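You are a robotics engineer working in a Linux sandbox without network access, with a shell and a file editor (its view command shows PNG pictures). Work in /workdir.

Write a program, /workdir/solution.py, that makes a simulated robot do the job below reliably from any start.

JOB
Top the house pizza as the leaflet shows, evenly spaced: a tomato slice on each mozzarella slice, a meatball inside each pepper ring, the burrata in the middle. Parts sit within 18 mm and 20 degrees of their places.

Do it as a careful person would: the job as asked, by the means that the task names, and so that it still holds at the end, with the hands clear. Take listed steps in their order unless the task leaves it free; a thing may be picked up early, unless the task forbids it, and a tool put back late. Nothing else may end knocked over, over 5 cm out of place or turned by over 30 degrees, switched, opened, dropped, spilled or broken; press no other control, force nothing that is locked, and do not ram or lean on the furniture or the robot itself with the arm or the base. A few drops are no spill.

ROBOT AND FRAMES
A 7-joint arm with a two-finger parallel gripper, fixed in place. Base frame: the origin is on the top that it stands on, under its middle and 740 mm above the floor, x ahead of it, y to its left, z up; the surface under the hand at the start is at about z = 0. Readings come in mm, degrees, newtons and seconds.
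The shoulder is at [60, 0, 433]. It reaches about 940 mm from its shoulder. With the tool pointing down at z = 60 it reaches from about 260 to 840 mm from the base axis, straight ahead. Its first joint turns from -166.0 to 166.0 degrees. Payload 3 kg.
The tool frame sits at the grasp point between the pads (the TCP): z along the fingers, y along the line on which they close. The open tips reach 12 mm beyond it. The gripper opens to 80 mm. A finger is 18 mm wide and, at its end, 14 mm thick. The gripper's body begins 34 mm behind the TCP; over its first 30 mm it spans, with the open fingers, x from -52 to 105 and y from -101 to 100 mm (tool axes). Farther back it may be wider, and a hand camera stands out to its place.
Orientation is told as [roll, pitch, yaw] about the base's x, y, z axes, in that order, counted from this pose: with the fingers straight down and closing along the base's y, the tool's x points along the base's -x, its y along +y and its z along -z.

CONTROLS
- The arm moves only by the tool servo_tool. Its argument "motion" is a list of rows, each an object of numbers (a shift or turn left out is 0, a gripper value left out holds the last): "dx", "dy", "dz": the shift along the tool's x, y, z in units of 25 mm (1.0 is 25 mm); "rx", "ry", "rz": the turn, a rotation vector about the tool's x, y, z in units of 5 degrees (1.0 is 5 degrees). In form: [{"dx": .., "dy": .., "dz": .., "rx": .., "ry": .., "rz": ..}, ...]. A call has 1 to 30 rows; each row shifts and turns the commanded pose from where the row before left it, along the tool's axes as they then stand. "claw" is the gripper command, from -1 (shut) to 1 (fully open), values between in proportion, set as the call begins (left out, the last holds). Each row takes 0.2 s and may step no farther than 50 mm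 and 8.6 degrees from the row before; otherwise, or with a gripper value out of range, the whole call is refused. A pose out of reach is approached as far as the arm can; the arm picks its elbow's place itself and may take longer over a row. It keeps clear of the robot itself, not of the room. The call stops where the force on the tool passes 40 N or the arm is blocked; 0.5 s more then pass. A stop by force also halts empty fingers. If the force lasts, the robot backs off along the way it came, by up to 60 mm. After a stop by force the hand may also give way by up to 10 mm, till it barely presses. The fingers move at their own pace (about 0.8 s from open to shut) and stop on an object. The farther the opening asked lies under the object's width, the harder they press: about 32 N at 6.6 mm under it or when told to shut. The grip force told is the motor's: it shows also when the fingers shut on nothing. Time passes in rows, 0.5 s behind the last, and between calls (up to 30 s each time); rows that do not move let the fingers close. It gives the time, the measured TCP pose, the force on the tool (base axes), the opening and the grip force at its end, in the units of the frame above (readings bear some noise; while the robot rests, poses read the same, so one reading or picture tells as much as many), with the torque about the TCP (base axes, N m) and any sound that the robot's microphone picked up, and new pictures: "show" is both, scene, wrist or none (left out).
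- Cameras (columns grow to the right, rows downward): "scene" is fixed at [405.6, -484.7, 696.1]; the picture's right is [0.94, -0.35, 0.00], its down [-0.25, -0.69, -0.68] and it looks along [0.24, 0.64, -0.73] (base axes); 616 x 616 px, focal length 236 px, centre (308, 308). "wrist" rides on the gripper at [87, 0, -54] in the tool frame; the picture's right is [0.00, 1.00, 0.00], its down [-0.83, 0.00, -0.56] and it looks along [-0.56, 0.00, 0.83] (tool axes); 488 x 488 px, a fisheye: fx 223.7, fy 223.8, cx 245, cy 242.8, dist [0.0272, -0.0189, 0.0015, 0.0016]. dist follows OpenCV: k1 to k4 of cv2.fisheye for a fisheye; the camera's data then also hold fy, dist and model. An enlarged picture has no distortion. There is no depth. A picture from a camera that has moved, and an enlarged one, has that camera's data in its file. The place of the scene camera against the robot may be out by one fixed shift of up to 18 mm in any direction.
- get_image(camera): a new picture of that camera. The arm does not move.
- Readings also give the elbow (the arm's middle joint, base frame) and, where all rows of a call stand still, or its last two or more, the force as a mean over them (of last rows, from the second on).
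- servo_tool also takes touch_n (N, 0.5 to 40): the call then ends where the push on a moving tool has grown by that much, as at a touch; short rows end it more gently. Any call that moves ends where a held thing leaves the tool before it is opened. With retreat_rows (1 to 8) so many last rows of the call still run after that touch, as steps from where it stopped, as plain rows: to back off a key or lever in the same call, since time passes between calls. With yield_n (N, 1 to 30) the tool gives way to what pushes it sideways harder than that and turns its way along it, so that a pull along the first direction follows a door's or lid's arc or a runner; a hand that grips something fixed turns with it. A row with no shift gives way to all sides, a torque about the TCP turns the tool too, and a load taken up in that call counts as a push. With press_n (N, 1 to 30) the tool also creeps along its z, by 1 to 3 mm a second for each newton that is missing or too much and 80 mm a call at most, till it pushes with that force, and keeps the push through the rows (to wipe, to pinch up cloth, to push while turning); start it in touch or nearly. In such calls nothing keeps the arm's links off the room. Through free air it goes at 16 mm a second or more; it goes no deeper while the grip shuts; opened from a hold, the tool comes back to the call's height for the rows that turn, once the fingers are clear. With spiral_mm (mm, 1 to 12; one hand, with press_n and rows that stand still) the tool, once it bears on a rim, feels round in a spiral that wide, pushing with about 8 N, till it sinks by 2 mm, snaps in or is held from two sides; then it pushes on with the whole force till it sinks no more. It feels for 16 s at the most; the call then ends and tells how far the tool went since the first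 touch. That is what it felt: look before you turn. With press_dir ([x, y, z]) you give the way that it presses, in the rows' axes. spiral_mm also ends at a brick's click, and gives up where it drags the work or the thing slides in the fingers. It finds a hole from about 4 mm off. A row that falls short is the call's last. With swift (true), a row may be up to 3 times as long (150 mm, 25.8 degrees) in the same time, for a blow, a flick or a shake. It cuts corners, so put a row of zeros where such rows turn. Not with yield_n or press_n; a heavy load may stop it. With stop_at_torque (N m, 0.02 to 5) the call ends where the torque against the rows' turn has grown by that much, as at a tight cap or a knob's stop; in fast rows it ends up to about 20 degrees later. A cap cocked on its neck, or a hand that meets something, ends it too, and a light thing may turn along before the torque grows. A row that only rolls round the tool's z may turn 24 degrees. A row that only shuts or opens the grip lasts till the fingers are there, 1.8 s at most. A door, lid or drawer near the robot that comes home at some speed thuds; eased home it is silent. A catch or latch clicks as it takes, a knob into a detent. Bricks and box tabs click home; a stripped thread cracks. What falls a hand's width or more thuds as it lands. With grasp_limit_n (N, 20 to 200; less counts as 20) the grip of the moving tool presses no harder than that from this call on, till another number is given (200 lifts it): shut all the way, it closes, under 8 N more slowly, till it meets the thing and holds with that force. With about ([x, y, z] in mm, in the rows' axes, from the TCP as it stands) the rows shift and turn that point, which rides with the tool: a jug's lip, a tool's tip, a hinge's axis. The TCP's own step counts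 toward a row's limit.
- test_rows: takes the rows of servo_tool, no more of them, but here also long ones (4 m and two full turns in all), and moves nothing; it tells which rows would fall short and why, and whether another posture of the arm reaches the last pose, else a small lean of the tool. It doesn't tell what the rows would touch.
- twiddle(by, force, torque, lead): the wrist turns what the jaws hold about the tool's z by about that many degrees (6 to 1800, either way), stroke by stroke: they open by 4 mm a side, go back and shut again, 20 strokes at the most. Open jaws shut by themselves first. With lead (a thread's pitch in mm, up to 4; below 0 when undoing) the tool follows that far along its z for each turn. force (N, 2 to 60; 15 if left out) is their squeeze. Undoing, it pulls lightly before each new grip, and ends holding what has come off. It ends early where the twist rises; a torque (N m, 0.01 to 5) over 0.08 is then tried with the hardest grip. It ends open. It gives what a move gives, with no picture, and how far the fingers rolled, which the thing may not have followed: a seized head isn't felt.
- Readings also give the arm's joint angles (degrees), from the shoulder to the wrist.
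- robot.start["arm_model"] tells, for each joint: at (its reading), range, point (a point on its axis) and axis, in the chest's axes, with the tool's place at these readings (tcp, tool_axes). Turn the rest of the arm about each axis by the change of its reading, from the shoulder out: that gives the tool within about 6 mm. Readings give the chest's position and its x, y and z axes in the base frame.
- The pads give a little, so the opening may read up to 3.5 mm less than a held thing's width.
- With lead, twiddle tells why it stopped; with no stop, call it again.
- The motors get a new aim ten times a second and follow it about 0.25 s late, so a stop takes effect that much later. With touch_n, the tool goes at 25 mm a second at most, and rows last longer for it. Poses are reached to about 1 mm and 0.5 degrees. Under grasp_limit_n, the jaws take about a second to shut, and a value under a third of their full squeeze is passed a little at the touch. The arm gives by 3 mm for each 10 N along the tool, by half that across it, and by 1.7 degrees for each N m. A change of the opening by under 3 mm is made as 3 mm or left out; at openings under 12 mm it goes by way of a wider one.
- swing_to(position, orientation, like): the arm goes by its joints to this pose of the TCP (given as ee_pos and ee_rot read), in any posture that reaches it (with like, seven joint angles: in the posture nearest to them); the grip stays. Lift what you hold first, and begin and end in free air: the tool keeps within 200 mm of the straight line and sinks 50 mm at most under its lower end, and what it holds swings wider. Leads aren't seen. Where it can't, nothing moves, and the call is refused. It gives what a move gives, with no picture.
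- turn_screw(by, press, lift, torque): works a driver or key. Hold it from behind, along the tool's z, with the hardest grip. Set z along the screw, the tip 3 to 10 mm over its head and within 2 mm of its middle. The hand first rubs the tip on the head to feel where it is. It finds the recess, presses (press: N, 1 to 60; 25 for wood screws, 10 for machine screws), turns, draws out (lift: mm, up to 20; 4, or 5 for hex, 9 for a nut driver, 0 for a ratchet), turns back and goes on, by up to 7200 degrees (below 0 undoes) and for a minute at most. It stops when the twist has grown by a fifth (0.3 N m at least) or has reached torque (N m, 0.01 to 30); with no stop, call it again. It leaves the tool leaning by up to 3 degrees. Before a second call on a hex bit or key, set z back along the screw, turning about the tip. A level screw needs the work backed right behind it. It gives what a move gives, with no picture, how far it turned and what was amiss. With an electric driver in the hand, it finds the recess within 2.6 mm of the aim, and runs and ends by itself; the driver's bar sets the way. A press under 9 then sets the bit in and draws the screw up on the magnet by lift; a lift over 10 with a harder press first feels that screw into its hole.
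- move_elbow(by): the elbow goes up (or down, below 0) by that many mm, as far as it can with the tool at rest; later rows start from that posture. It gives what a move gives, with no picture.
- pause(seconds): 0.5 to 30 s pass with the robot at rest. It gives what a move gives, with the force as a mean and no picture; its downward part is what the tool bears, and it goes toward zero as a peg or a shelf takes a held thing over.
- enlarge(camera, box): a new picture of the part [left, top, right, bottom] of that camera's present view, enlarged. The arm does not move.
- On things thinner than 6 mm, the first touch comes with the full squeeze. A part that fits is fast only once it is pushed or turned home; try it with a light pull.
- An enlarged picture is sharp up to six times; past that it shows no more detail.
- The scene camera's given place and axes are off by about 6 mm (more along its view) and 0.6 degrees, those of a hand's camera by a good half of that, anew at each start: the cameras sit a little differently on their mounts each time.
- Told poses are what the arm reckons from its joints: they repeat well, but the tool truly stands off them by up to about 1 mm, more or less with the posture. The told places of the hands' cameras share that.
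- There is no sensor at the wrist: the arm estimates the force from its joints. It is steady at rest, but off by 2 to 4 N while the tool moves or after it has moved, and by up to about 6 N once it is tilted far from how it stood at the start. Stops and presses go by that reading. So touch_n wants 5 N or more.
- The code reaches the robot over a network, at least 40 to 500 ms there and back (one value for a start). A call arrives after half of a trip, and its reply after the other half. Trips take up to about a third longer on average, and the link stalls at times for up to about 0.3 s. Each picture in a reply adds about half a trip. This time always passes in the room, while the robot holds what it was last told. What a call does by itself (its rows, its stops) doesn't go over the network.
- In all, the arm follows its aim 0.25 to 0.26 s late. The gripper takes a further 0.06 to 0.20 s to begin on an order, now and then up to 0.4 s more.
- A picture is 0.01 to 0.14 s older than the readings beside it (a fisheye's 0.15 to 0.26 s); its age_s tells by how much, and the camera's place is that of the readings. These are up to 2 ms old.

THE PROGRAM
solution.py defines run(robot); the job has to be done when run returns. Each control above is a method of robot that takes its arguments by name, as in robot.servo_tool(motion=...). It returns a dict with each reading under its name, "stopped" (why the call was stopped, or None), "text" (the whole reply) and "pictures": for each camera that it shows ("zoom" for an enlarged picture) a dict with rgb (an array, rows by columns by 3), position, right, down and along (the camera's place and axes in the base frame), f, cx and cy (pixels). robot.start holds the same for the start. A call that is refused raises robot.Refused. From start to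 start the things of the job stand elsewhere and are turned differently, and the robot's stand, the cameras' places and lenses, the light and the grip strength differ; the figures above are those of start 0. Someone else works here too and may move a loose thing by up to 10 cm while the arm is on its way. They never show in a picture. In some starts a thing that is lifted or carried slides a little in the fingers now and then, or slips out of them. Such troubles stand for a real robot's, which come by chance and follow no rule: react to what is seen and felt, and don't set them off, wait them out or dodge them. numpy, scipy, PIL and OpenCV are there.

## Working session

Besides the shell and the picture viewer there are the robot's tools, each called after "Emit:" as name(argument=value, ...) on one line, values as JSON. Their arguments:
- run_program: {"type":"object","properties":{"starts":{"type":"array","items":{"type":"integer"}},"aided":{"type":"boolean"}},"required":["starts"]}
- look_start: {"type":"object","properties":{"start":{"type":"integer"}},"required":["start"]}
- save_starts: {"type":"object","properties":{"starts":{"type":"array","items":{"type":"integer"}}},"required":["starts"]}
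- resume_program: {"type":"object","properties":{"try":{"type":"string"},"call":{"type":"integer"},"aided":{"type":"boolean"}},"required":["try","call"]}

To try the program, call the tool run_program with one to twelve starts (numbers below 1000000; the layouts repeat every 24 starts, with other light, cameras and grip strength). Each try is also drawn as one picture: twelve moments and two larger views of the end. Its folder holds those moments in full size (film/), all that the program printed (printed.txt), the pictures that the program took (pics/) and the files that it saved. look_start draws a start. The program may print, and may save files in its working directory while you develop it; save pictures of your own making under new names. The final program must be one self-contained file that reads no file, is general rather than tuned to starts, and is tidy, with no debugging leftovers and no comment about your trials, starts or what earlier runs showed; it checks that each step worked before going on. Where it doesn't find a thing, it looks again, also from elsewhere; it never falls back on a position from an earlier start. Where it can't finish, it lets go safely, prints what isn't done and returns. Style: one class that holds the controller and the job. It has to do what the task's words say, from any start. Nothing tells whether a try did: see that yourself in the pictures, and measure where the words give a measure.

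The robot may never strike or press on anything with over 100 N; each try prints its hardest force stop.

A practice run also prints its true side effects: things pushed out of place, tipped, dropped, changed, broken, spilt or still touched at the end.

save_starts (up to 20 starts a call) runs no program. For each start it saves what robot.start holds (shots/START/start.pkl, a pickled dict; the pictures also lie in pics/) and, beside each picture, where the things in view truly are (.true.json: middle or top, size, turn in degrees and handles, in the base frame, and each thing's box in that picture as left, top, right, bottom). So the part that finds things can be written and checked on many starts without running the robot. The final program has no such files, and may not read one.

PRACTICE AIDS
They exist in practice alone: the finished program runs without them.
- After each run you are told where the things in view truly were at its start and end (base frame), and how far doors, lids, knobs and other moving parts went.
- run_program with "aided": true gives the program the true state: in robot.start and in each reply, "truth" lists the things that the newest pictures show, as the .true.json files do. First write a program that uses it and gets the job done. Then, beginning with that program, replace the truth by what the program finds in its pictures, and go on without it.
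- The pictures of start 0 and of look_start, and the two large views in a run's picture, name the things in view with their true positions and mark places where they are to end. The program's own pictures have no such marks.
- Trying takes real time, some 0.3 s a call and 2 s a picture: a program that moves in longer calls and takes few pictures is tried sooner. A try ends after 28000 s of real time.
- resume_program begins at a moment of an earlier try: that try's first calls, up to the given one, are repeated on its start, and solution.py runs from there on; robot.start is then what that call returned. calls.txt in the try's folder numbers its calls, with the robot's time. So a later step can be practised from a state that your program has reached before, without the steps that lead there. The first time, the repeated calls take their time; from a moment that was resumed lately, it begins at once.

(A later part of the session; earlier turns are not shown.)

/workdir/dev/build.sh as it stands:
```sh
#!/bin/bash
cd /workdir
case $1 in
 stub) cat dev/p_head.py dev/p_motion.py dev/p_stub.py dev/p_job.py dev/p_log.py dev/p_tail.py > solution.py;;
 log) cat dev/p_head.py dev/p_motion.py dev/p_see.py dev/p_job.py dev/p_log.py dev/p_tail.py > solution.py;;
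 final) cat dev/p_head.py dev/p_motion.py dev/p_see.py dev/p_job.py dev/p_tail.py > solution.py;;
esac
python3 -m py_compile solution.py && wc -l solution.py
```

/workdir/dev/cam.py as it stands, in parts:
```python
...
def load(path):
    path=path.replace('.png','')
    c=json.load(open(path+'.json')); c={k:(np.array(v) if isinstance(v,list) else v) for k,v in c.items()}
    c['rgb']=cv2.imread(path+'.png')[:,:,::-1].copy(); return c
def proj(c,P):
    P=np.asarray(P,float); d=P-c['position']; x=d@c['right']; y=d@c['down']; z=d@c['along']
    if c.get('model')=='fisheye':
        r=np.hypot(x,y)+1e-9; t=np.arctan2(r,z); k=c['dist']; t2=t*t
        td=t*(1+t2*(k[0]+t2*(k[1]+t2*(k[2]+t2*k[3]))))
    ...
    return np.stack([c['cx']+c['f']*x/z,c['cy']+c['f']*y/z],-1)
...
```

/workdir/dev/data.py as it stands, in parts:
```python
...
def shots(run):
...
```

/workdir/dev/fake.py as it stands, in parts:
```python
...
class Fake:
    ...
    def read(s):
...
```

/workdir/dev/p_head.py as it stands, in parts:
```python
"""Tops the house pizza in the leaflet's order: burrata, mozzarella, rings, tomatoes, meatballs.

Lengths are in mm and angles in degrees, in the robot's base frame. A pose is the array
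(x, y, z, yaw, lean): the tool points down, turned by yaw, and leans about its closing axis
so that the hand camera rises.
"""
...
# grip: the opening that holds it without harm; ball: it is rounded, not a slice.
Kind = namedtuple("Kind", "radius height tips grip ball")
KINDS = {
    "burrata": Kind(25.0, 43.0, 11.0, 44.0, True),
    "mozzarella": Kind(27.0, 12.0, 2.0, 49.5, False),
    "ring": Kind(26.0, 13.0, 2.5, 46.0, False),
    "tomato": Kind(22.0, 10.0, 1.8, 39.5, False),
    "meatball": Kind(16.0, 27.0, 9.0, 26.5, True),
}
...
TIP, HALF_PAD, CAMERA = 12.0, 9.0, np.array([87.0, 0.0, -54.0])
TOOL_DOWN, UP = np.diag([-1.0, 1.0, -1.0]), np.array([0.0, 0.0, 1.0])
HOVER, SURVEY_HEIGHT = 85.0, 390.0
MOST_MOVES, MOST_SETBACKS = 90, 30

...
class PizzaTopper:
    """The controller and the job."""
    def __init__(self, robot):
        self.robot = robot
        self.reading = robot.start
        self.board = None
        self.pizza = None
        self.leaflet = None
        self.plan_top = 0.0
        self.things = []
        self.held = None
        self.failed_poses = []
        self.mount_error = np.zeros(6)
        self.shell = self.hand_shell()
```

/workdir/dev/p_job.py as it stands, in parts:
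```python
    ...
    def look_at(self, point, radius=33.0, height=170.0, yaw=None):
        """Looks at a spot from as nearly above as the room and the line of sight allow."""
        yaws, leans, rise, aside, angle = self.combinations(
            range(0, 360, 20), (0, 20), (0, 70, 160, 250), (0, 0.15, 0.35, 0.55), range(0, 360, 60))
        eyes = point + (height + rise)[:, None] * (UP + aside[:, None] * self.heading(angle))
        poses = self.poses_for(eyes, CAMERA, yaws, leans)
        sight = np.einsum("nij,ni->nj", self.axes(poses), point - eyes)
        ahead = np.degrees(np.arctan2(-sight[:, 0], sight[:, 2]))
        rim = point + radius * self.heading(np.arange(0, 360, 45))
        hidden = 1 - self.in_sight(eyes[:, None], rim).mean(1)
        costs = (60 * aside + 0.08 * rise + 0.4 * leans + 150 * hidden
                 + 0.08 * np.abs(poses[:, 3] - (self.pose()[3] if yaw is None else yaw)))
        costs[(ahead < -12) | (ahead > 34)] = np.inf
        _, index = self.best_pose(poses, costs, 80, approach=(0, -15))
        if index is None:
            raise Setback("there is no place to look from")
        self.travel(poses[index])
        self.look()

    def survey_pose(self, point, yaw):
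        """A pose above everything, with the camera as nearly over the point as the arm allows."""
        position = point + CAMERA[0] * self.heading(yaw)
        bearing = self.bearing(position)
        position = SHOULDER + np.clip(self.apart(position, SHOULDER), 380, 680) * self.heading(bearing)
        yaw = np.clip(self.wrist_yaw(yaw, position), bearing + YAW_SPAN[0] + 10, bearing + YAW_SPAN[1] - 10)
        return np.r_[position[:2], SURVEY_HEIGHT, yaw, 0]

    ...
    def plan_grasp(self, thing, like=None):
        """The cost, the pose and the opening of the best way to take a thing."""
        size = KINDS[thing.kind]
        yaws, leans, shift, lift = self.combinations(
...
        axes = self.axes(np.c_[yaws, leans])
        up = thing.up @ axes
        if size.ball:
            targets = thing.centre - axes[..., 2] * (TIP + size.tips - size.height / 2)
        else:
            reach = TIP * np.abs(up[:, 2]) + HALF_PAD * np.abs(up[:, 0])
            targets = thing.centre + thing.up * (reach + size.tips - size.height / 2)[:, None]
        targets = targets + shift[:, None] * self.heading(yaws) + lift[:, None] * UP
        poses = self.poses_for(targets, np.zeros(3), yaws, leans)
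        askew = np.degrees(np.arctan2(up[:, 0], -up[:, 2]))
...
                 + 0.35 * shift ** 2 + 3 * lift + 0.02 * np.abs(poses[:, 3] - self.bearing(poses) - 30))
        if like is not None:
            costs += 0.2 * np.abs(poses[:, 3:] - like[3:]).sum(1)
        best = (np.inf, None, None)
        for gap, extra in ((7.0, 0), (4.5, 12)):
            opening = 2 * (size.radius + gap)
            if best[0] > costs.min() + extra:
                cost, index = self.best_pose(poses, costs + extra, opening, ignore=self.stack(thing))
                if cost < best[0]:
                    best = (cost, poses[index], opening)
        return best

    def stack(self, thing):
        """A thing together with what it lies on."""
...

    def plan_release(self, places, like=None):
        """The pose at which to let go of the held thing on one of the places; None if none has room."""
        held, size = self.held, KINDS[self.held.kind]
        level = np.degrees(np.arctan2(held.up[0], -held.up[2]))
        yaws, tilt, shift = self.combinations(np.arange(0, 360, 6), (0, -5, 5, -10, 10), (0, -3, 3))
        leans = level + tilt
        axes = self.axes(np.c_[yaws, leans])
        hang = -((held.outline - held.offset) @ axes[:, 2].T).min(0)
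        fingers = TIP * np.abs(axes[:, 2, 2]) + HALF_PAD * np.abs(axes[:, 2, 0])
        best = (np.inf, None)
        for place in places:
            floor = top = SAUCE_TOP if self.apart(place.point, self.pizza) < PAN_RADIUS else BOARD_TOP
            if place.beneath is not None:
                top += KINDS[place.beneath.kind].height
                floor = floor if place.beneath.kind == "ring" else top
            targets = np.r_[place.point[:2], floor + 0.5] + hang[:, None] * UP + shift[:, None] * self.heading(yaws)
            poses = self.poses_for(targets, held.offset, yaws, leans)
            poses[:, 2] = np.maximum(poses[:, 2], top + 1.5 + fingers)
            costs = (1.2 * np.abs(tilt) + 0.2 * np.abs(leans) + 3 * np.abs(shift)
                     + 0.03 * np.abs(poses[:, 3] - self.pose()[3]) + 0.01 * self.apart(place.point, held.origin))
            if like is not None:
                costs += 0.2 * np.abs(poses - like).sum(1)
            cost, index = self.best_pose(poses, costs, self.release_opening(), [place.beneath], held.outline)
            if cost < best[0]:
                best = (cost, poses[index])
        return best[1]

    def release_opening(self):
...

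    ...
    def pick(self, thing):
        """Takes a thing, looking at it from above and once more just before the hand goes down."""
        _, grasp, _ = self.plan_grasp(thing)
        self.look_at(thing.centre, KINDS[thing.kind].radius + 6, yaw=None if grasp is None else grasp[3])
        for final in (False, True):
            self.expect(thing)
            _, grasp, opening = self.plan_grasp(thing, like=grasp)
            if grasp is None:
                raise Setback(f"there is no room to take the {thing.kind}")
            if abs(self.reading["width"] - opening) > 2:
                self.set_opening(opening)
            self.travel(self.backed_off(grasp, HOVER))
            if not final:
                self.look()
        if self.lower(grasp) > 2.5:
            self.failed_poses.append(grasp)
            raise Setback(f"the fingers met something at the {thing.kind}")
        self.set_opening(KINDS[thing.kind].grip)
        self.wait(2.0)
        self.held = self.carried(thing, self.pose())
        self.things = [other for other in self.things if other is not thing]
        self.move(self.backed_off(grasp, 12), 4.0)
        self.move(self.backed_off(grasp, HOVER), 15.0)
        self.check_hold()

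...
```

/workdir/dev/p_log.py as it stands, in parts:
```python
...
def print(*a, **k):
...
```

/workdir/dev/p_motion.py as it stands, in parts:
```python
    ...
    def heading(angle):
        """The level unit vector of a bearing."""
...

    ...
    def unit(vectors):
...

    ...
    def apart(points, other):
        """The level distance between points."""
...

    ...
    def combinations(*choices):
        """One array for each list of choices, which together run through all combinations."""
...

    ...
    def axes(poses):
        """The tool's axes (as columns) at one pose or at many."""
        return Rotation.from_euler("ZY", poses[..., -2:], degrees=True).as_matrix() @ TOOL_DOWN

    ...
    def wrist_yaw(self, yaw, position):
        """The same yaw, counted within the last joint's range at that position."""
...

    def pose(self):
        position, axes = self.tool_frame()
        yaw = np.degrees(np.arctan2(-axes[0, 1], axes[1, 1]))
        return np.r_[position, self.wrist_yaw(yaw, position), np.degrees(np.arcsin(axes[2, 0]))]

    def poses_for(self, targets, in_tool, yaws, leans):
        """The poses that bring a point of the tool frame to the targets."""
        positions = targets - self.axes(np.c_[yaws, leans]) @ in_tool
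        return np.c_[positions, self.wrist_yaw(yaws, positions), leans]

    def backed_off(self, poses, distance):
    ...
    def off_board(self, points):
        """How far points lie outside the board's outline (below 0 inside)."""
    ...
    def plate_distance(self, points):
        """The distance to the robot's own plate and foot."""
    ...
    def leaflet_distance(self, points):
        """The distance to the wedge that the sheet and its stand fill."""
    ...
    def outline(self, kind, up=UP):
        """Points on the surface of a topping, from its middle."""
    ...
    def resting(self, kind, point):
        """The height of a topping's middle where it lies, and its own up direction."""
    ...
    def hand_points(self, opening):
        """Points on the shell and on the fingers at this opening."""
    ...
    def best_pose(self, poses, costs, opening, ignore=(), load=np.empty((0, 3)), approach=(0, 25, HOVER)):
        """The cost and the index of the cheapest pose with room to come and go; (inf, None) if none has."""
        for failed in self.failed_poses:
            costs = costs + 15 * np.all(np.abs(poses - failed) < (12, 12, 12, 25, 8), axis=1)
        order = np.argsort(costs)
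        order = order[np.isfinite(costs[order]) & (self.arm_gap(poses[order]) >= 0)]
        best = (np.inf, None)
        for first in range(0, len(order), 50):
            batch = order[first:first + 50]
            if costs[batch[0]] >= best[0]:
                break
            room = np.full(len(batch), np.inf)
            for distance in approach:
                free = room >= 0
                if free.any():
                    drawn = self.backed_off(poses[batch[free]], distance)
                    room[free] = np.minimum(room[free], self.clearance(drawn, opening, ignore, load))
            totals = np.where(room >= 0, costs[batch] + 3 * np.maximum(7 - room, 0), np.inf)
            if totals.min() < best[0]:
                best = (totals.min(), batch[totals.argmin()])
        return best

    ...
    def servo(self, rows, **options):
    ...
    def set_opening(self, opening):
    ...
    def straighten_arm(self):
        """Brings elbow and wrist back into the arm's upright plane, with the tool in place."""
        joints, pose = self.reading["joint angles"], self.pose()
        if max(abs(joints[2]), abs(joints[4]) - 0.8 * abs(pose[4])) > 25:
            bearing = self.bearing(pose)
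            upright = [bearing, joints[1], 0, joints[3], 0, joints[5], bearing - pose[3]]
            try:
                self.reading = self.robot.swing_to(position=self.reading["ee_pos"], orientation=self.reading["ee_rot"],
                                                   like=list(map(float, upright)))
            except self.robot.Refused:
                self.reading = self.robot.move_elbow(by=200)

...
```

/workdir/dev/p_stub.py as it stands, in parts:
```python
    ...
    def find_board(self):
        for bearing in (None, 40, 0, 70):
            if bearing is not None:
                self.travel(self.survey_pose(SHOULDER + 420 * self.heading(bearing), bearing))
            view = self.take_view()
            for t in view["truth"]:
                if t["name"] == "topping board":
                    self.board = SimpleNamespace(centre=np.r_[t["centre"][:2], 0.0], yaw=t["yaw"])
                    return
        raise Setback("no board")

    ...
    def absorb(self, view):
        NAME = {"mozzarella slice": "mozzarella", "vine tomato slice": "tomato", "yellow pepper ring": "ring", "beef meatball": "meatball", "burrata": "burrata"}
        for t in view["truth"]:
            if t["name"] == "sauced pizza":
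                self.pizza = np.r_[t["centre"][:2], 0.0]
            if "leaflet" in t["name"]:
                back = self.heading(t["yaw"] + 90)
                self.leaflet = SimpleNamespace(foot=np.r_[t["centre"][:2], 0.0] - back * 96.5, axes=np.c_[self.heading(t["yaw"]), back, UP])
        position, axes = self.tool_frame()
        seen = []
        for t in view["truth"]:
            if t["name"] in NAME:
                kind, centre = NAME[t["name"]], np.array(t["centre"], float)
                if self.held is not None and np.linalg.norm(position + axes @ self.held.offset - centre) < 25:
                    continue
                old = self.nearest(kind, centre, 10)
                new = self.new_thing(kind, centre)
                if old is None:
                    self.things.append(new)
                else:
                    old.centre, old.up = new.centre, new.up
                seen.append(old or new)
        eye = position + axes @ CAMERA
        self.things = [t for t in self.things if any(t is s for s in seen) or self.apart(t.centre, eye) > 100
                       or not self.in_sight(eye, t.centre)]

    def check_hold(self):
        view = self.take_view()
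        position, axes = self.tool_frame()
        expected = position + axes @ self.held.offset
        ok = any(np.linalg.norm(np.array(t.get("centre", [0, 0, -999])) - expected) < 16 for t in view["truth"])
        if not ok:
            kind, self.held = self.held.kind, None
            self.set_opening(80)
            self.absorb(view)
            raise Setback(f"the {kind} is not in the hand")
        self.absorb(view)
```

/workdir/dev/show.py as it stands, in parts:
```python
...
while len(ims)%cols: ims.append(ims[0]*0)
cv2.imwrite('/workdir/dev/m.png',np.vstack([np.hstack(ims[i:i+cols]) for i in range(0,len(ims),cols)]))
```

```bash
cd /workdir; python3 - <<'E'
def sub(path,*pairs):
    p=open(path).read()
    for a,b in pairs:
        assert a in p,(path,a)
        p=p.replace(a,b)
    open(path,'w').write(p)
open('dev/sub.py','w').write('''def sub(path,*pairs):
    path='/workdir/dev/'+path; p=open(path).read()
    for a,b in pairs:
        assert a in p,(path,a)
        p=p.replace(a,b)
    open(path,'w').write(p)
def between(path,a,b,new):
    path='/workdir/dev/'+path; p=open(path).read(); i=p.index(a); j=p.index(b,i+1) if b else len(p)
    open(path,'w').write(p[:i]+new+p[j:])
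''')
sub('dev/p_head.py',('''(x, y, z, yaw, lean): the tool points down, turned by yaw, and leans about its closing axis
so that the hand camera rises.''','''(x, y, z, yaw, lean, cant): the tool points down, is turned by yaw, leans about its closing
axis so that the hand camera rises, and cants so that one finger is lower than the other.'''))
sub('dev/p_motion.py',('Rotation.from_euler("ZY", poses[..., -2:]','Rotation.from_euler("ZYX", poses[..., -3:]'),
('''        yaw = np.degrees(np.arctan2(-axes[0, 1], axes[1, 1]))
        return np.r_[position, self.wrist_yaw(yaw, position), np.degrees(np.arcsin(axes[2, 0]))]
''','''        yaw, lean, cant = Rotation.from_matrix(axes @ TOOL_DOWN).as_euler("ZYX", degrees=True)
        return np.r_[position, self.wrist_yaw(yaw, position), lean, cant]
'''),
('''    def poses_for(self, targets, in_tool, yaws, leans):
        """The poses that bring a point of the tool frame to the targets."""
        positions = targets - self.axes(np.c_[yaws, leans]) @ in_tool
        return np.c_[positions, self.wrist_yaw(yaws, positions), leans]
''','''    def poses_for(self, targets, in_tool, angles):
        """The poses with these angles that bring a point of the tool frame to the targets."""
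        positions = targets - self.axes(angles) @ in_tool
        return np.c_[positions, self.wrist_yaw(angles[:, 0], positions), angles[:, 1:]]

    @staticmethod
    def level_angles(up):
        """The lean and the cant at which a direction of the tool frame points straight up."""
        return np.degrees(np.arcsin(np.clip(up[..., 0], -1, 1))), np.degrees(np.arctan2(up[..., 1], -up[..., 2]))
'''),
("(12, 12, 12, 25, 8)","(12, 12, 12, 25, 6, 6)"),
("0.8 * abs(pose[4])","0.8 * np.hypot(*pose[4:])"))
sub('dev/p_job.py',("self.poses_for(eyes, CAMERA, yaws, leans)","self.poses_for(eyes, CAMERA, np.c_[yaws, leans, 0 * yaws])"),
("SURVEY_HEIGHT, yaw, 0]","SURVEY_HEIGHT, yaw, 0, 0]"),
('''        yaws, leans, shift, lift = self.combinations(
            np.arange(0, 360, 7.5), (0, 8, -8, 15, -15, 21, -21, 25, 28, 32), (0, -3, 3, -6, 6), (0, 1.5, 3, 5))
        axes = self.axes(np.c_[yaws, leans])
''','''        yaws, leans, cants, shift, lift = self.combinations(
            np.arange(0, 360, 7.5), (0, 8, -8, 15, -15, 21, -21, 25, 28, 32), (0, 7, -7, 13, -13) if size.ball else 0,
            (0, -3, 3) if size.ball else (0, -3, 3, -6, 6), (0, 1.5, 3, 5))
        angles = np.c_[yaws, leans, cants]
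        axes = self.axes(angles)
'''),
('''        poses = self.poses_for(targets, np.zeros(3), yaws, leans)
        askew = np.degrees(np.arctan2(up[:, 0], -up[:, 2]))
        costs = (0.3 * np.abs(leans) + 0.7 * np.abs(askew) + 0.5 * np.maximum(-askew, 0) + 150 * np.abs(up[:, 1])
''','''        poses = self.poses_for(targets, np.zeros(3), angles)
        level_lean, level_cant = self.level_angles(up)
        costs = (0.3 * np.abs(leans) + 0.7 * np.abs(level_lean) + 0.5 * np.maximum(-level_lean, 0)
                 + 0.5 * np.abs(cants) + 2 * np.abs(level_cant)
'''),
('''        held, size = self.held, KINDS[self.held.kind]
        level = np.degrees(np.arctan2(held.up[0], -held.up[2]))
        yaws, tilt, shift = self.combinations(np.arange(0, 360, 6), (0, -5, 5, -10, 10), (0, -3, 3))
        leans = level + tilt
        axes = self.axes(np.c_[yaws, leans])
        hang = -((held.outline - held.offset) @ axes[:, 2].T).min(0)
        fingers = TIP * np.abs(axes[:, 2, 2]) + HALF_PAD * np.abs(axes[:, 2, 0])
''','''        held = self.held
        lean, cant = self.level_angles(held.up)
        yaws, tilt, uncant, shift = self.combinations(np.arange(0, 360, 6), (0, -5, 5, -10, 10), (0, cant / 2), (0, -3, 3))
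        angles = np.c_[yaws, lean + tilt, cant - uncant]
        upward = self.axes(angles)[:, 2].T
        hang = -((held.outline - held.offset) @ upward).min(0)
        fingers = -(self.hand_points(self.release_opening()) @ upward).min(0)
'''),
("self.poses_for(targets, held.offset, yaws, leans)","self.poses_for(targets, held.offset, angles)"),
("costs = (1.2 * np.abs(tilt) + 0.2 * np.abs(leans) + 3","costs = (1.2 * np.hypot(tilt, uncant) + 0.2 * np.hypot(*angles[:, 1:].T) + 3"),
("self.set_opening(KINDS[thing.kind].grip)","self.set_opening(KINDS[thing.kind].grip - min(thing.tries - 1, 3))"))
E
dev/build.sh stub; cat > dev/fk.sh <<'E'
python3 /workdir/dev/fake.py "$@" 2>&1 | uniq | paste -sd' ' | tr -s ' ' | cut -c1-2500; grep -E "=====|lower|PRINT" /tmp/fake/log.txt | awk '/=====/{printf "\n%s: ",$2;n=0} /PRINT/{if(!s[$0 n]++ && $2!="The") printf "%s ",$0} /lower/{n++; l=$6; c=$7; gsub(/[\]\)]/,"",c); if (l+0>25.5||l+0<-0.5||c+0>1||c+0<-1) printf "%s%s%s%s%s%s  ",$2,$3,$4,$5,$6,$7} END{print ""}' | sed 's/\.0//g; s/[()]//g' | cut -c1-420; grep -c lower /tmp/fake/log.txt
E
bash dev/fk.sh 4 5 8 9 10 14 22 15 11
```

```text
831 solution.py
== 4 The pizza is topped. time 13 == 5 The pizza is topped. time 13 == 8 time 13 == 9 time 12 == 10 time 13 == 14 time 12 == 22 time 13 == 15 time 15 == 11 time 10

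4: [341.1,787.6,32.1,255,28,0]  [266,564.4,52.3,144,28,0]  
5: [121.5,781.8,25.9,15,15,13]  [305.5,499.1,49.3,12,15,13]  
8: [124.3,707.9,22.9,195,-15,0]  [308.2,401,46.4,198,-15,-0]  
9: 
10: [110,644.9,20.9,172.5,-8,0]  [322.8,420,50.6,180,-8,-0]  
14: [562,216,46.5,-48,-1.7,-0]  [812.2,359.9,28.6,202.5,28,0]  [567.8,289.4,52.1,144,28,0]  
22: [873,178,19.9,180,32,0]  [593.5,212.9,52.4,84,32,0]  
15: [127.2,779.9,35,142.5,-8,0]  [255.1,499.9,46.5,144,-8,-0]  [283.4,804.2,31.9,232.5,32,0]  [229.3,568.2,52.4,132,32,-0]  
11: [422.2,732.3,20.2,195,25,-7]  [290.2,509.2,55.8,240,25,-7]  
234
```

```bash
cd /workdir; cat > dev/colours.py <<'E'
import sys,glob; sys.path.insert(0,'/workdir/dev'); from data import *; import cv2
rng=np.random.default_rng(0)
COL=dict(board=(0,160,0),table=(128,128,128),mozzarella=(255,255,255),burrata=(255,200,160),tomato=(0,0,255),ring=(0,255,255),meatball=(30,80,140),sauce=(255,0,255),crust=(255,255,0))
ims=[]
for run in sorted(glob.glob('/workdir/runs/01[5-7]*')):
    D={k:[] for k in COL}; S=shots(run); B=None
    for m in S:
        for t in m['truth']:
            if t['name']=='topping board': B=t
        if B is None: continue
        c=cam.load(m['file']); T=[t for t in m['truth'] if t['name'] in NAME]; P=[t for t in m['truth'] if t['name']=='sauced pizza']
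        def add(k,pts):
            uv=cam.proj(c,pts); ok=(uv[:,1]<260)&(np.hypot(uv[:,0]-244,uv[:,1]-244)<225)
            uv=uv[ok].round().astype(int); D[k]+=list(c['rgb'][uv[:,1],uv[:,0]])
        def disc(t,r0,r1,z,n): a=rng.uniform(0,7,n); r=np.sqrt(rng.uniform(r0**2,r1**2,n)); return np.c_[t['centre'][0]+r*np.cos(a),t['centre'][1]+r*np.sin(a),np.full(n,z)]
        def free(p): return p[np.all([np.hypot(*(p[:,:2]-t['centre'][:2]).T)>(65 if 'burr' in t['name'] else 45) for t in T]+[p[:,0]>160],axis=0)]
        for t in T:
            k=NAME[t['name']]
            if np.linalg.norm(np.subtract(t['centre'],c['position']))>300 or t['centre'][2]>60 or t['centre'][0]<200: continue
            if k=='mozzarella' and any(NAME[o['name']]=='tomato' and np.hypot(*np.subtract(o['centre'],t['centre'])[:2])<20 for o in T): continue
            add(k,disc(t,*{'ring':(23,23.5)}.get(k,(0,t['size'][0]*.3)),t['centre'][2]+(0 if k in('burrata','meatball') else 5.5),8))
        if P: add('sauce',free(disc(P[0],0,95,23,10))); add('crust',disc(P[0],113,118,29,5))
        a=np.radians(B['yaw']); u=np.array([np.cos(a),np.sin(a),0]); v=np.array([-u[1],u[0],0]); o=np.r_[B['centre'][:2],12]
        add('board',free(o+rng.choice([-1,1],(10,1))*rng.uniform(170,320,(10,1))*u+rng.uniform(-140,140,(10,1))*v))
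        add('table',free(o+rng.uniform(-330,330,(10,1))*u-rng.uniform(180,230,(10,1))*v-[0,0,12]))
    w=np.median(np.log(np.array(D['table'])+6.),0); w-=w.mean()
    print(run[-8:],'cast',np.exp(w).round(2),' '.join(f"{k[:4]}={np.median(D[k],0).astype(int).tolist()}".replace(' ','') for k in COL if len(D[k])))
    im=np.zeros((330,400,3),np.uint8)
    for k in COL:
        if not len(D[k]): continue
        l=np.log(np.array(D[k])+6.)-w; x=l[:,0]-l[:,1]; y=l[:,1]-l[:,2]
        for a,b in zip(x,y): cv2.circle(im,(int(130+a*130),int(280-b*130)),0,COL[k],-1)
    cv2.line(im,(130,0),(130,330),(60,60,60)); cv2.line(im,(0,280),(400,280),(60,60,60)); cv2.putText(im,run[-8:],(3,14),0,.45,(0,255,255)); ims.append(im)
cv2.imwrite('/workdir/dev/m.png',np.vstack([np.hstack(ims[i:i+4]) for i in range(0,12,4)]))
E
python3 dev/colours.py
```

```text
5_start1 cast [1.   1.02 0.99] boar=[61,105,65] tabl=[116,118,114] mozz=[226,221,201] burr=[197,191,173] toma=[188,56,34] ring=[182,146,37] meat=[87,55,38] sauc=[175,66,45] crus=[202,185,145]
5_start4 cast [1.05 1.01 0.95] boar=[70,112,67] tabl=[119,115,107] mozz=[232,216,189] burr=[206,192,167] toma=[193,54,31] ring=[207,161,41] meat=[107,66,44] sauc=[182,62,41] crus=[217,192,143]
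_start10 cast [0.96 1.   1.04] boar=[54,96,64] tabl=[102,106,110] mozz=[201,199,190] burr=[171,168,157] toma=[158,47,31] ring=[183,154,45] meat=[87,58,43] sauc=[165,61,48] crus=[186,174,145]
_start14 cast [1.   1.02 0.98] boar=[66,110,67] tabl=[119,121,116] mozz=[227,222,197] burr=[211,206,180] toma=[199,60,33] ring=[170,132,37] meat=[82,54,36] sauc=[178,69,48] crus=[205,190,149]
_start22 cast [0.98 1.02 1.  ] boar=[53,97,60] tabl=[100,105,103] mozz=[191,190,172] burr=[191,191,175] toma=[187,52,28] ring=[181,152,35] meat=[94,61,43] sauc=[172,67,48] crus=[170,153,113]
6_start5 cast [1.   1.02 0.98] boar=[55,94,58] tabl=[103,105,101] ring=[58,76,33] meat=[82,53,33] sauc=[153,60,43] crus=[172,158,116]
6_start8 cast [0.98 1.   1.02] boar=[52,90,58] tabl=[93,95,98] mozz=[188,184,174] burr=[154,147,137] toma=[149,39,25] ring=[110,79,26] meat=[64,39,27] sauc=[154,56,45] crus=[168,152,124]
6_start9 cast [1.   1.01 0.99] boar=[67,106,68] tabl=[101,101,99] mozz=[207,200,181] burr=[187,180,163] toma=[182,58,38] ring=[114,75,36] meat=[80,51,34] sauc=[174,74,55] crus=[188,170,133]
_start29 cast [1.04 1.03 0.94] boar=[85,128,78] tabl=[144,142,129] ring=[218,181,44] meat=[130,82,52] sauc=[202,77,50] crus=[232,206,157]
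_start38 cast [0.98 1.02 1.01] boar=[62,103,69] tabl=[117,122,121] mozz=[220,219,208] burr=[194,192,176] toma=[188,56,36] ring=[105,66,22] meat=[69,46,31] sauc=[164,69,56] crus=[192,178,147]
_start46 cast [1.02 1.   0.98] boar=[63,107,65] tabl=[112,110,107] mozz=[204,193,174] burr=[204,191,172] toma=[189,57,36] ring=[213,171,49] meat=[97,61,42] sauc=[173,62,43] crus=[207,184,144]
_start69 cast [1.08 1.02 0.91] boar=[84,128,73] tabl=[143,135,120] mozz=[245,229,195] burr=[227,209,176] toma=[212,66,35] ring=[217,168,38] meat=[115,69,42] sauc=[208,81,52] crus=[238,205,150]
```

View /workdir/dev/m.png

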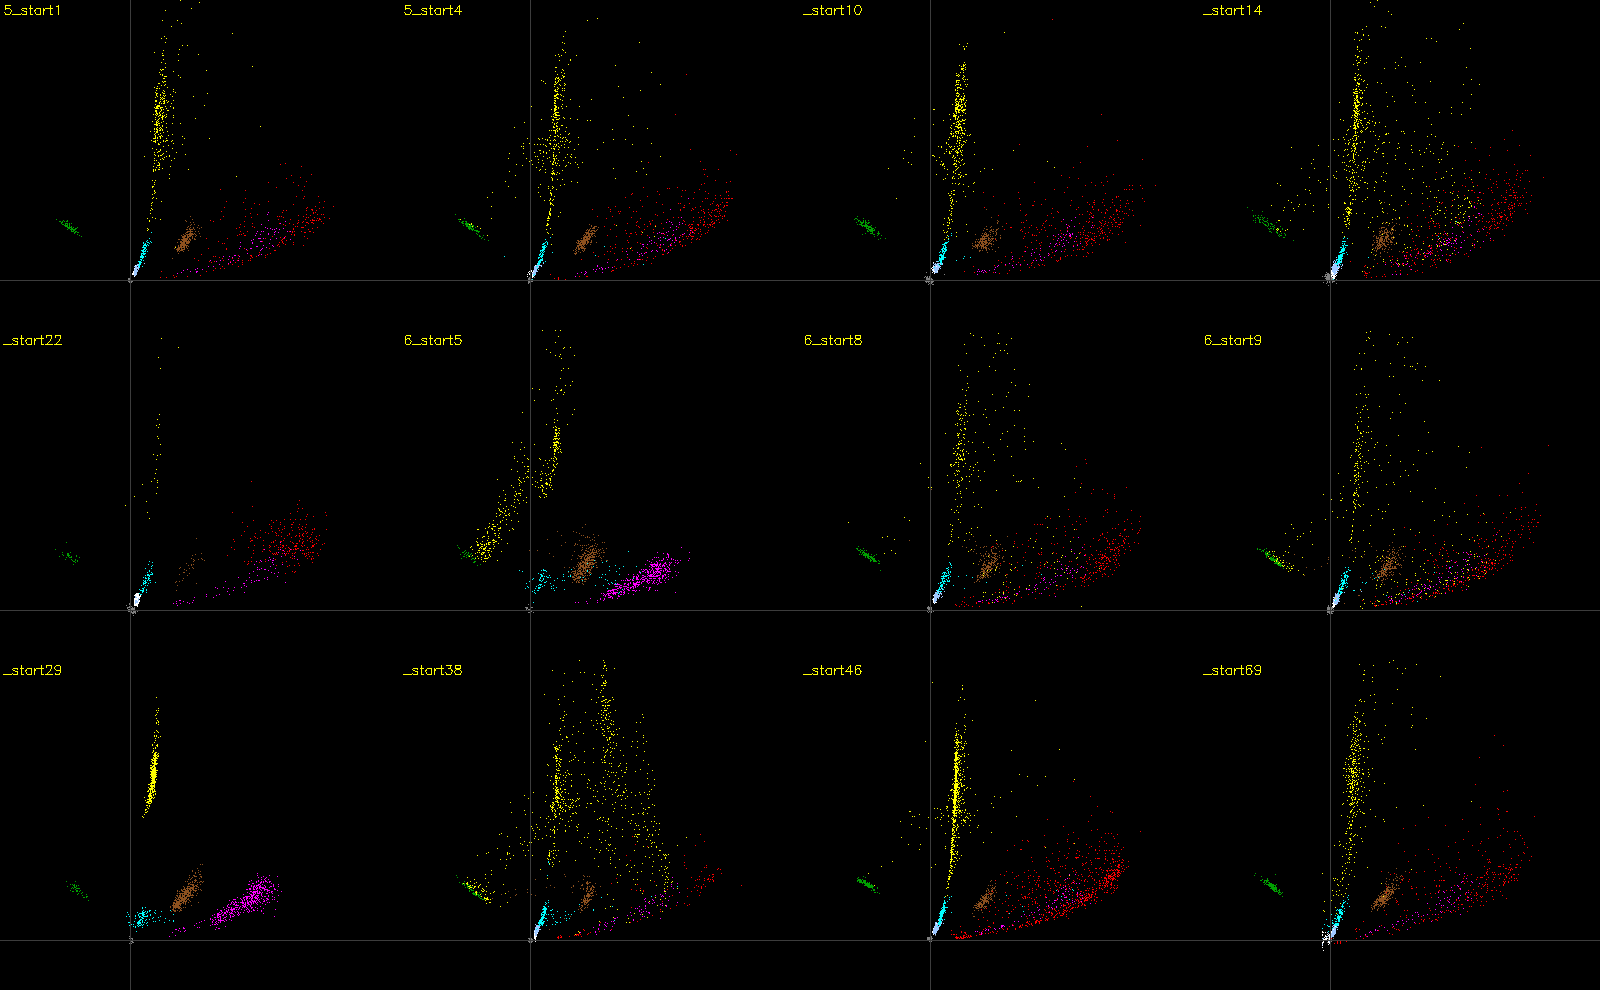

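```bash
cd /workdir; cat > dev/p_see.py <<'E'

    # ---------------------------------------------------------------- pictures

    @staticmethod
    def ramp(values, zero, one):
        """A soft threshold that runs from 0 to 1 between two values."""
        return np.clip((values - zero) / (one - zero), 0, 1)

    def take_view(self):
        """A picture from the hand camera, taken at rest."""
        self.servo([{}], show="wrist")
        return self.develop(self.reading["pictures"]["wrist"])

    def develop(self, picture):
        """A picture's camera, corrected for its mount, and its colour maps."""
        axes = np.c_[picture["right"], picture["down"], picture["along"]]
        rows, columns = np.indices(picture["rgb"].shape[:2])
        in_lens = np.hypot(columns - picture["cx"], rows - picture["cy"]) < 0.48 * len(rows)
        smooth = cv2.GaussianBlur(picture["rgb"].astype(np.float32), (0, 0), 0.7)
        logs = np.log(smooth + 6) - self.colour_cast
        red, warm = logs[..., 0] - logs[..., 1], logs[..., 1] - logs[..., 2]
        hue, chroma = np.degrees(np.arctan2(warm, red)), np.hypot(red, warm)
        ramp = self.ramp
        maps = {
            "green": ramp(red, -0.1, -0.3) * ramp(warm, 0.05, 0.2),
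            "yellow": ramp(warm, 0.35, 0.7) * ramp(red, -0.2, 0.05) * ramp(hue, 42, 60),
            "red": ramp(red, 0.1, 0.32) * ramp(hue - 25 * ramp(red, 0.6, 1.1), 33, 23),
            "brown": ramp(chroma, 0.15, 0.35) * ramp(chroma, 1.05, 0.8) * ramp(hue, 19, 29) * ramp(hue, 68, 52),
            "white": 1.6 * logs.min(-1),
            "pale": ramp(chroma, 0.3, 0.2),
        }
        return SimpleNamespace(
            picture=picture, logs=logs, maps=maps, in_lens=in_lens,
            clear=in_lens & (rows < picture["cy"] + FINGER_ROW * picture["f"]),
            eye=picture["position"] + axes @ self.mount_error[:3],
            axes=axes @ Rotation.from_rotvec(self.mount_error[3:], degrees=True).as_matrix())

    @staticmethod
    def project(view, points):
        """The columns and the rows of points in a fisheye picture."""
        x, y, z = np.moveaxis((points - view.eye) @ view.axes, -1, 0)
        picture, aside = view.picture, np.hypot(x, y) + 1e-9
        angle = np.minimum(np.arctan2(aside, z), 1.5)
        scale = angle * np.polyval([*picture["dist"][::-1], 1], angle ** 2) / aside
        return picture["cx"] + picture["f"] * scale * x, picture["cy"] + picture["fy"] * scale * y

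    def sample(self, view, points, *images):
        """The values of maps of a picture where these points appear."""
        columns, rows = self.project(view, points)
        return [ndimage.map_coordinates(image.astype(np.float32), [rows, columns], order=1) for image in images]

    def in_sight(self, eyes, points):
        """Whether neither the robot's plate nor the leaflet hides the points from the eyes."""
        share = np.linspace(0.02, 1, 25).reshape((-1,) + (1,) * max(eyes.ndim, points.ndim))
        line = points + share * (eyes - points)
        return np.minimum(self.plate_distance(line), self.leaflet_distance(line)).min(0) > 0

    def trace(self, view, colour, points, normals, reach):
        """How far along each normal the colour falls off most, and whether it clearly does."""
        offsets = np.linspace(-reach, reach, 41)
        lines = points[:, None] + offsets[:, None] * normals[:, None]
        values, clear = self.sample(view, lines, view.maps[colour], view.clear)
        pixel = np.linalg.norm(points.mean(0) - view.eye) / view.picture["f"]
        blur = max(pixel, 0.6) / (offsets[1] - offsets[0])
        fall = -ndimage.gaussian_filter1d(values, blur, order=1, mode="nearest") * blur * 3.5
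        peak = (fall * (1 - 0.4 * (offsets / reach) ** 2)).argmax(1)
        near = np.maximum(fall, 0) ** 4 * (np.abs(np.arange(len(offsets)) - peak[:, None]) <= 2 * blur)
        seen = (clear.min(1) > 0.5) & self.in_sight(view.eye, points + 3 * normals)
        return near @ offsets / (near.sum(1) + 1e-12), seen & (fall.max(1) > 0.2), seen

    @staticmethod
    def robust_fit(design, offsets, usable, spread, tolerance):
        """Least squares that sets outliers aside; spread is how far each unknown is expected from 0."""
        weights, scale = usable.astype(float), 4 * tolerance
        for _ in range(8):
            normal = design.T @ (weights[:, None] * design) + np.diag((tolerance / np.asarray(spread)) ** 2)
            solution = np.linalg.solve(normal, design.T @ (weights * offsets))
            misfit = offsets - design @ solution
            scale = max(0.6 * scale, tolerance)
            weights = usable / (1 + (misfit / scale) ** 2) ** 2
        return solution, usable & (np.abs(misfit) < 1.3 * tolerance)

    def overhead(self, view, centre, extent, cell, *images):
        """A level grid around a centre, and maps of a picture as seen from straight above on it."""
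        line = np.arange(-extent, extent + 1, cell)
        grid = centre + np.stack([*np.meshgrid(line, line, indexing="ij"), np.zeros((len(line),) * 2)], -1)
        return grid, self.sample(view, grid, *images)

    @staticmethod
    def ring_mean(image, clear, inner, outer):
        """The mean of what is in view between two radii (in cells) around each cell."""
        reach = int(np.ceil(outer))
        radius = np.hypot(*np.mgrid[-reach:reach + 1, -reach:reach + 1])
        kernel = ((radius >= inner) & (radius <= outer)).astype(np.float32)
        share = cv2.filter2D(clear, -1, kernel / kernel.sum())
        mean = cv2.filter2D(image * clear, -1, kernel / kernel.sum()) / np.maximum(share, 1e-3)
        return np.where(share > 0.45, mean, np.nan)

    @staticmethod
    def peaks(score, least, spacing):
        """The cells of the local maxima of a score, best first."""
        score = np.nan_to_num(score, nan=-1.0)
        cells = np.argwhere((score == ndimage.maximum_filter(score, spacing)) & (score > least))
        return [tuple(cell) for cell in cells[np.argsort(-score[tuple(cells.T)])]]

    # ---------------------------------------------------------------- finding the toppings

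    def candidates(self, view):
        """Spots in a picture that have a topping's colour and about its size."""
        names = ("white", "pale", "yellow", "red", "brown")
        grid, (clear, *flat) = self.overhead(view, np.r_[view.eye[:2], 22], min(1.5 * view.eye[2], 600), CELL,
                                             view.clear, *(view.maps[name] for name in names))
        flat = dict(zip(names, flat))
        clear = clear * (self.off_board(grid) < SEARCH_MARGIN).astype(np.float32)
        found = []
        for kind in ("mozzarella", "ring", "tomato", "meatball"):
            image, radius = flat[KINDS[kind].colour], KINDS[kind].radius / CELL
            inside = self.ring_mean(image, clear, 0.75 * radius * (kind == "ring"), (1 if kind == "ring" else 0.8) * radius)
            score = inside - self.ring_mean(image, clear, 1.1 * radius, 1.5 * radius)
            if kind == "mozzarella":
                score *= self.ring_mean(flat["pale"], clear, 0, 0.7 * radius) > 0.7
            found += [(kind, grid[cell]) for cell in self.peaks(score, 0.22, int(1.5 * radius))[:10]]
        return found

    def settle(self, kind, eye, point):
        """Where on the line of sight through a point a topping would rest, and its up direction."""
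        for _ in range(3):
            height, up = self.resting(kind, point)
            point = eye + (point - eye) * (height - eye[2]) / (point[2] - eye[2])
        return point, up

    def fit_outline(self, view, kind, centre, up):
        """Moves a topping's middle across the line of sight until its outline fits the picture."""
        size, angle = KINDS[kind], np.radians(np.arange(0, 360, 7.5))
        model = self.outline(kind, up)
        terms = [np.cos(angle), np.sin(angle), np.ones_like(angle)]
        terms += [wave(order * angle) for order in (2, 4) for wave in (np.cos, np.sin)]
        spread = (8, 8, 0.4, 0.25, 0.25) + (0.5 if kind == "ring" else 0.01,) * 2
        for reach in (10, 7, 5):
            distance, sight = np.linalg.norm(centre - view.eye), self.unit(centre - view.eye)
            across = self.unit(np.cross(view.axes[:, 1], sight))
            frame = np.array([across, np.cross(sight, across)])
            normals = np.c_[terms[0], terms[1]] @ frame
            flat = (model - np.outer(model @ sight, sight)) * (distance / (distance + model @ sight))[:, None]
            points = centre + normals * (flat @ normals.T).max(0)[:, None]
            tolerance = 0.7 + 0.002 * distance
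            offsets, usable, seen = self.trace(view, size.colour, points, normals, reach)
            change, fits = self.robust_fit(np.transpose(terms), offsets, usable, spread, tolerance)
            centre = centre + change[:2] @ frame
        core = centre + 0.62 * (points - centre) * np.sqrt(np.linspace(0.02, 1, 8))[:, None, None]
        return SimpleNamespace(kind=kind, centre=centre, seen=seen.mean(), support=fits.sum() / max(seen.sum(), 1),
                               growth=change[2] / size.radius, shape=change[3:], core=core.reshape(-1, 3), frame=frame)
E
python3 - <<'E'
import sys; sys.path.insert(0,'/workdir/dev'); from sub import *
sub('p_head.py',('"radius height tips grip ball"','"radius height tips grip ball colour"'),('44.0, True)','44.0, True, "white")'),('49.5, False)','49.5, False, "white")'),('46.0, False)','46.0, False, "yellow")'),('39.5, False)','39.5, False, "red")'),('26.5, True)','26.5, True, "brown")'),
('MOST_MOVES,','FINGER_ROW, CELL, SEARCH_MARGIN = 0.22, 2.5, 300.0\nMOST_MOVES,'),('        self.mount_error','        self.colour_cast = np.zeros(3, np.float32)\n        self.mount_error'))
E
cat > dev/bench.py <<'E'
import sys,os,glob,pickle,time; sys.path.insert(0,'/workdir/dev'); from data import *; import cv2
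from types import SimpleNamespace as NS
from scipy import optimize
from scipy.spatial.transform import Rotation as Rot
src=''.join(open(f'/workdir/dev/{p}.py').read() for p in('p_head','p_motion','p_see','p_job'))
import types; S=types.ModuleType('S'); exec(compile(src,'sol','exec'),S.__dict__); open('/tmp/sol.py','w').write(src)
def known(run):
    """a controller that knows board, pizza, leaflet and cast from the truth"""
    M=shots(run); c=S.PizzaTopper(NS(start={}))
    for m in M[:8]:
        for t in m['truth']:
            if t['name']=='topping board': c.board=NS(centre=np.r_[t['centre'][:2],0.],yaw=t['yaw'])
            if t['name']=='sauced pizza': c.pizza=np.r_[t['centre'][:2],0.]
            if 'leaflet' in t['name']:
                back=c.heading(t['yaw']+90); c.leaflet=NS(foot=np.r_[t['centre'][:2],0.]-back*96.5,axes=np.c_[c.heading(t['yaw']),back,S.UP])
    L=[]
    for m in M[2:5]:
        v=c.develop(cam.load(m['file'])); g,(cl,*l)=c.overhead(v,c.board.centre,450,10,v.clear,*np.moveaxis(v.logs,-1,0)); o=c.off_board(g)
        L.append(np.stack(l,-1)[(cl>.99)&(o>15)&(o<90)])
    L=np.vstack(L); L-=L.mean(1,keepdims=True); c.colour_cast=np.median(L,0).astype('f')
    return c,M
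def things(m): return [NS(kind=NAME[t['name']],centre=np.array(t['centre'],float),up=S.UP,t=t) for t in m['truth'] if t['name'] in NAME]
RUNS=sorted(glob.glob('/workdir/runs/01[5-7]*'))
E
cat > dev/t4.py <<'E'
from bench import *
R=[]
for run in RUNS:
    c,M=known(run); last=None; t0=time.time()
    for m in M:
        if m['ee_pos'][2]<60 or (last is not None and np.linalg.norm(np.subtract(m['ee_pos'],last))<8): continue
        last=m['ee_pos']; v=c.develop(cam.load(m['file'])); T=things(m); c.things=T
        if m['held']: continue
        C=c.candidates(v); hit=set()
        for kind,p in C:
            near=[t for t in T if S.KINDS[t.kind].colour==S.KINDS[kind].colour and np.linalg.norm(np.cross(t.centre-v.eye,c.unit(p-v.eye)))<14]
            k=near[0].kind if near else kind
            q,up=c.settle(k,v.eye,p); f=c.fit_outline(v,k,q,up); q,_=c.settle(k,v.eye,f.centre)
            w,=c.sample(v,f.core,v.maps[S.KINDS[k].colour]); X=np.c_[(f.core-f.centre)@f.frame.T,np.ones(len(w))]; rough=np.std(w-X@np.linalg.lstsq(X,w,rcond=None)[0])
            d=np.linalg.norm(q-v.eye); ang=np.degrees(np.arccos((v.eye[2]-q[2])/d))
            if near: hit.add(id(near[0]))
            R.append(dict(run=run[-11:],n=m['n'],kind=k,true=bool(near),cand=True,d=d,ang=ang,seen=f.seen,support=f.support,growth=f.growth,shape=f.shape,rough=rough,mean=w.mean(),err=(q-near[0].centre) if near else q,t=near[0].t if near else None,onp=c.apart(q,c.pizza)<110,eye=v.eye,axes=v.axes,fc=f.centre))
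        for t in T:
            if id(t) in hit: continue
            rim=t.centre+(S.KINDS[t.kind].radius+8)*c.heading(np.arange(0,360,45.)); d=np.linalg.norm(t.centre-v.eye)
            if c.sample(v,rim,v.clear)[0].min()>.9 and c.in_sight(v.eye,rim).all():
                R.append(dict(run=run[-11:],n=m['n'],kind=t.kind,true=True,cand=False,d=d,ang=np.degrees(np.arccos((v.eye[2]-t.centre[2])/d)),t=t.t,onp=c.apart(t.centre,c.pizza)<110))
    print(run[-11:],round(time.time()-t0),end='; ',flush=True)
pickle.dump(R,open('/tmp/R.pkl','wb'))
E
cat > dev/t5.py <<'E'
import pickle,numpy as np
R=pickle.load(open('/tmp/R.pkl','rb')); P=lambda a,q=(1,10,50,90,99):np.percentile(a,q).round(2).tolist() if len(a) else None
for k in('burrata','mozzarella','ring','tomato','meatball'):
  for onp in (False,True):
    A=[r for r in R if r['kind']==k and r['ang']<50 and r['onp']==onp]; T=[r for r in A if r['true'] and r['cand'] and r['seen']>.7]; F=[r for r in A if not r['true'] and r['seen']>.5]; Mi=[r for r in A if not r['cand']]
    print(k,'onpizza' if onp else '','true',len(T),'missed',len(Mi),'false',len(F))
    print('   sup',P([r['support'] for r in T]),'grow',P([r['growth'] for r in T],(1,50,99)),'mean',P([r['mean'] for r in T],(1,50)),'err',P([np.hypot(*r['err'][:2]) for r in T],(50,90,99)),'rough',P([r['rough'] for r in T]) if k in('burrata','mozzarella') else '')
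    if F: print('   FALSE sup',P([r['support'] for r in F],(50,90,99,100)),[(r['run'],r['n'],round(r['support'],2),round(r['growth'],2),round(float(r['mean']),2)) for r in sorted(F,key=lambda r:-r['support'])[:3]])
E
cd dev; python3 t4.py; echo; python3 t5.py
```

```text
/015_start1 9; /015_start4 10; 016_start10 10; 016_start14 11; 016_start22 3; /016_start5 3; /016_start8 10; /016_start9 10; 017_start29 3; 017_start38 7; 017_start46 9; 017_start69 9; 
burrata  true 57 missed 1 false 0
   sup [0.48, 0.85, 1.0, 1.0, 1.0] grow [-0.06, -0.03, 0.02] mean [7.69, 8.34] err [5.81, 10.38, 14.51] rough [0.06, 0.09, 0.12, 0.15, 0.18]
burrata onpizza true 95 missed 0 false 0
   sup [0.87, 0.94, 1.0, 1.0, 1.0] grow [-0.05, -0.02, 0.01] mean [7.75, 8.24] err [4.75, 8.86, 10.11] rough [0.09, 0.1, 0.13, 0.16, 0.24]
mozzarella  true 257 missed 4 false 1500
   sup [0.66, 0.92, 1.0, 1.0, 1.0] grow [-0.05, -0.02, 0.02] mean [7.9, 8.49] err [4.04, 7.41, 10.66] rough [0.0, 0.02, 0.03, 0.04, 0.06]
   FALSE sup [0.19, 0.34, 0.51, 0.73] [('016_start22', 3, np.float64(0.73), np.float64(0.01), 8.75), ('017_start69', 2, np.float64(0.67), np.float64(0.0), 8.71), ('016_start14', 37, np.float64(0.62), np.float64(0.0), 6.83)]
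mozzarella onpizza true 165 missed 109 false 104
   sup [0.69, 0.83, 1.0, 1.0, 1.0] grow [-0.05, -0.02, 0.01] mean [8.06, 8.48] err [3.64, 6.91, 8.59] rough [0.01, 0.03, 0.03, 0.04, 0.1]
   FALSE sup [0.23, 0.31, 0.42, 0.46] [('/015_start4', 75, np.float64(0.46), np.float64(0.01), 7.75), ('017_start69', 63, np.float64(0.42), np.float64(0.0), 7.49), ('/016_start9', 61, np.float64(0.4), np.float64(-0.0), 7.26)]
ring  true 341 missed 1 false 15
   sup [0.59, 0.83, 1.0, 1.0, 1.0] grow [-0.02, 0.02, 0.06] mean [0.0, 0.17] err [3.58, 7.3, 11.69] rough 
   FALSE sup [0.17, 0.24, 0.34, 0.36] [('016_start10', 10, np.float64(0.36), np.float64(0.0), 0.15), ('016_start14', 27, np.float64(0.24), np.float64(0.0), 0.23), ('017_start38', 7, np.float64(0.24), np.float64(0.0), 0.14)]
ring onpizza true 200 missed 0 false 8
   sup [0.6, 0.79, 0.98, 1.0, 1.0] grow [-0.02, 0.02, 0.06] mean [0.0, 0.03] err [3.65, 6.4, 8.33] rough 
   FALSE sup [0.17, 0.24, 0.24, 0.24] [('017_start38', 41, np.float64(0.24), np.float64(0.0), 0.09), ('017_start46', 98, np.float64(0.24), np.float64(0.0), 0.12), ('017_start46', 59, np.float64(0.2), np.float64(0.0), 0.05)]
tomato  true 447 missed 0 false 66
   sup [0.66, 1.0, 1.0, 1.0, 1.0] grow [-0.07, -0.04, 0.04] mean [0.87, 0.98] err [3.07, 7.25, 9.76] rough 
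   FALSE sup [0.6, 0.84, 0.96, 0.96] [('017_start29', 1, np.float64(0.96), np.float64(0.0), 0.54), ('017_start38', 3, np.float64(0.96), np.float64(0.0), 0.76), ('/016_start9', 3, np.float64(0.92), np.float64(0.01), 0.75)]
tomato onpizza true 9 missed 103 false 1085
   sup [0.21, 0.26, 0.77, 0.82, 0.84] grow [-0.04, -0.01, 0.0] mean [0.88, 0.98] err [2.71, 7.16, 7.3] rough 
   FALSE sup [0.21, 0.35, 0.6, 0.85] [('/016_start8', 41, np.float64(0.85), np.float64(-0.08), 1.0), ('/016_start8', 36, np.float64(0.81), np.float64(-0.08), 1.0), ('/016_start8', 31, np.float64(0.79), np.float64(-0.08), 1.0)]
meatball  true 324 missed 0 false 84
   sup [0.43, 0.92, 1.0, 1.0, 1.0] grow [-0.1, -0.06, 0.0] mean [0.85, 1.0] err [3.51, 7.31, 11.29] rough 
   FALSE sup [0.41, 0.6, 0.74, 0.79] [('016_start22', 0, np.float64(0.79), np.float64(-0.01), 0.95), ('/016_start5', 0, np.float64(0.73), np.float64(0.01), 0.89), ('016_start10', 2, np.float64(0.7), np.float64(0.01), 0.94)]
meatball onpizza true 46 missed 0 false 18
   sup [0.71, 0.79, 0.89, 0.98, 1.0] grow [-0.03, 0.01, 0.05] mean [0.99, 1.0] err [2.27, 7.12, 8.11] rough 
   FALSE sup [0.27, 0.44, 0.48, 0.48] [('017_start46', 98, np.float64(0.48), np.float64(0.01), 0.13), ('/016_start5', 0, np.float64(0.45), np.float64(0.0), 0.1), ('016_start14', 37, np.float64(0.44), np.float64(-0.0), 0.18)]
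```

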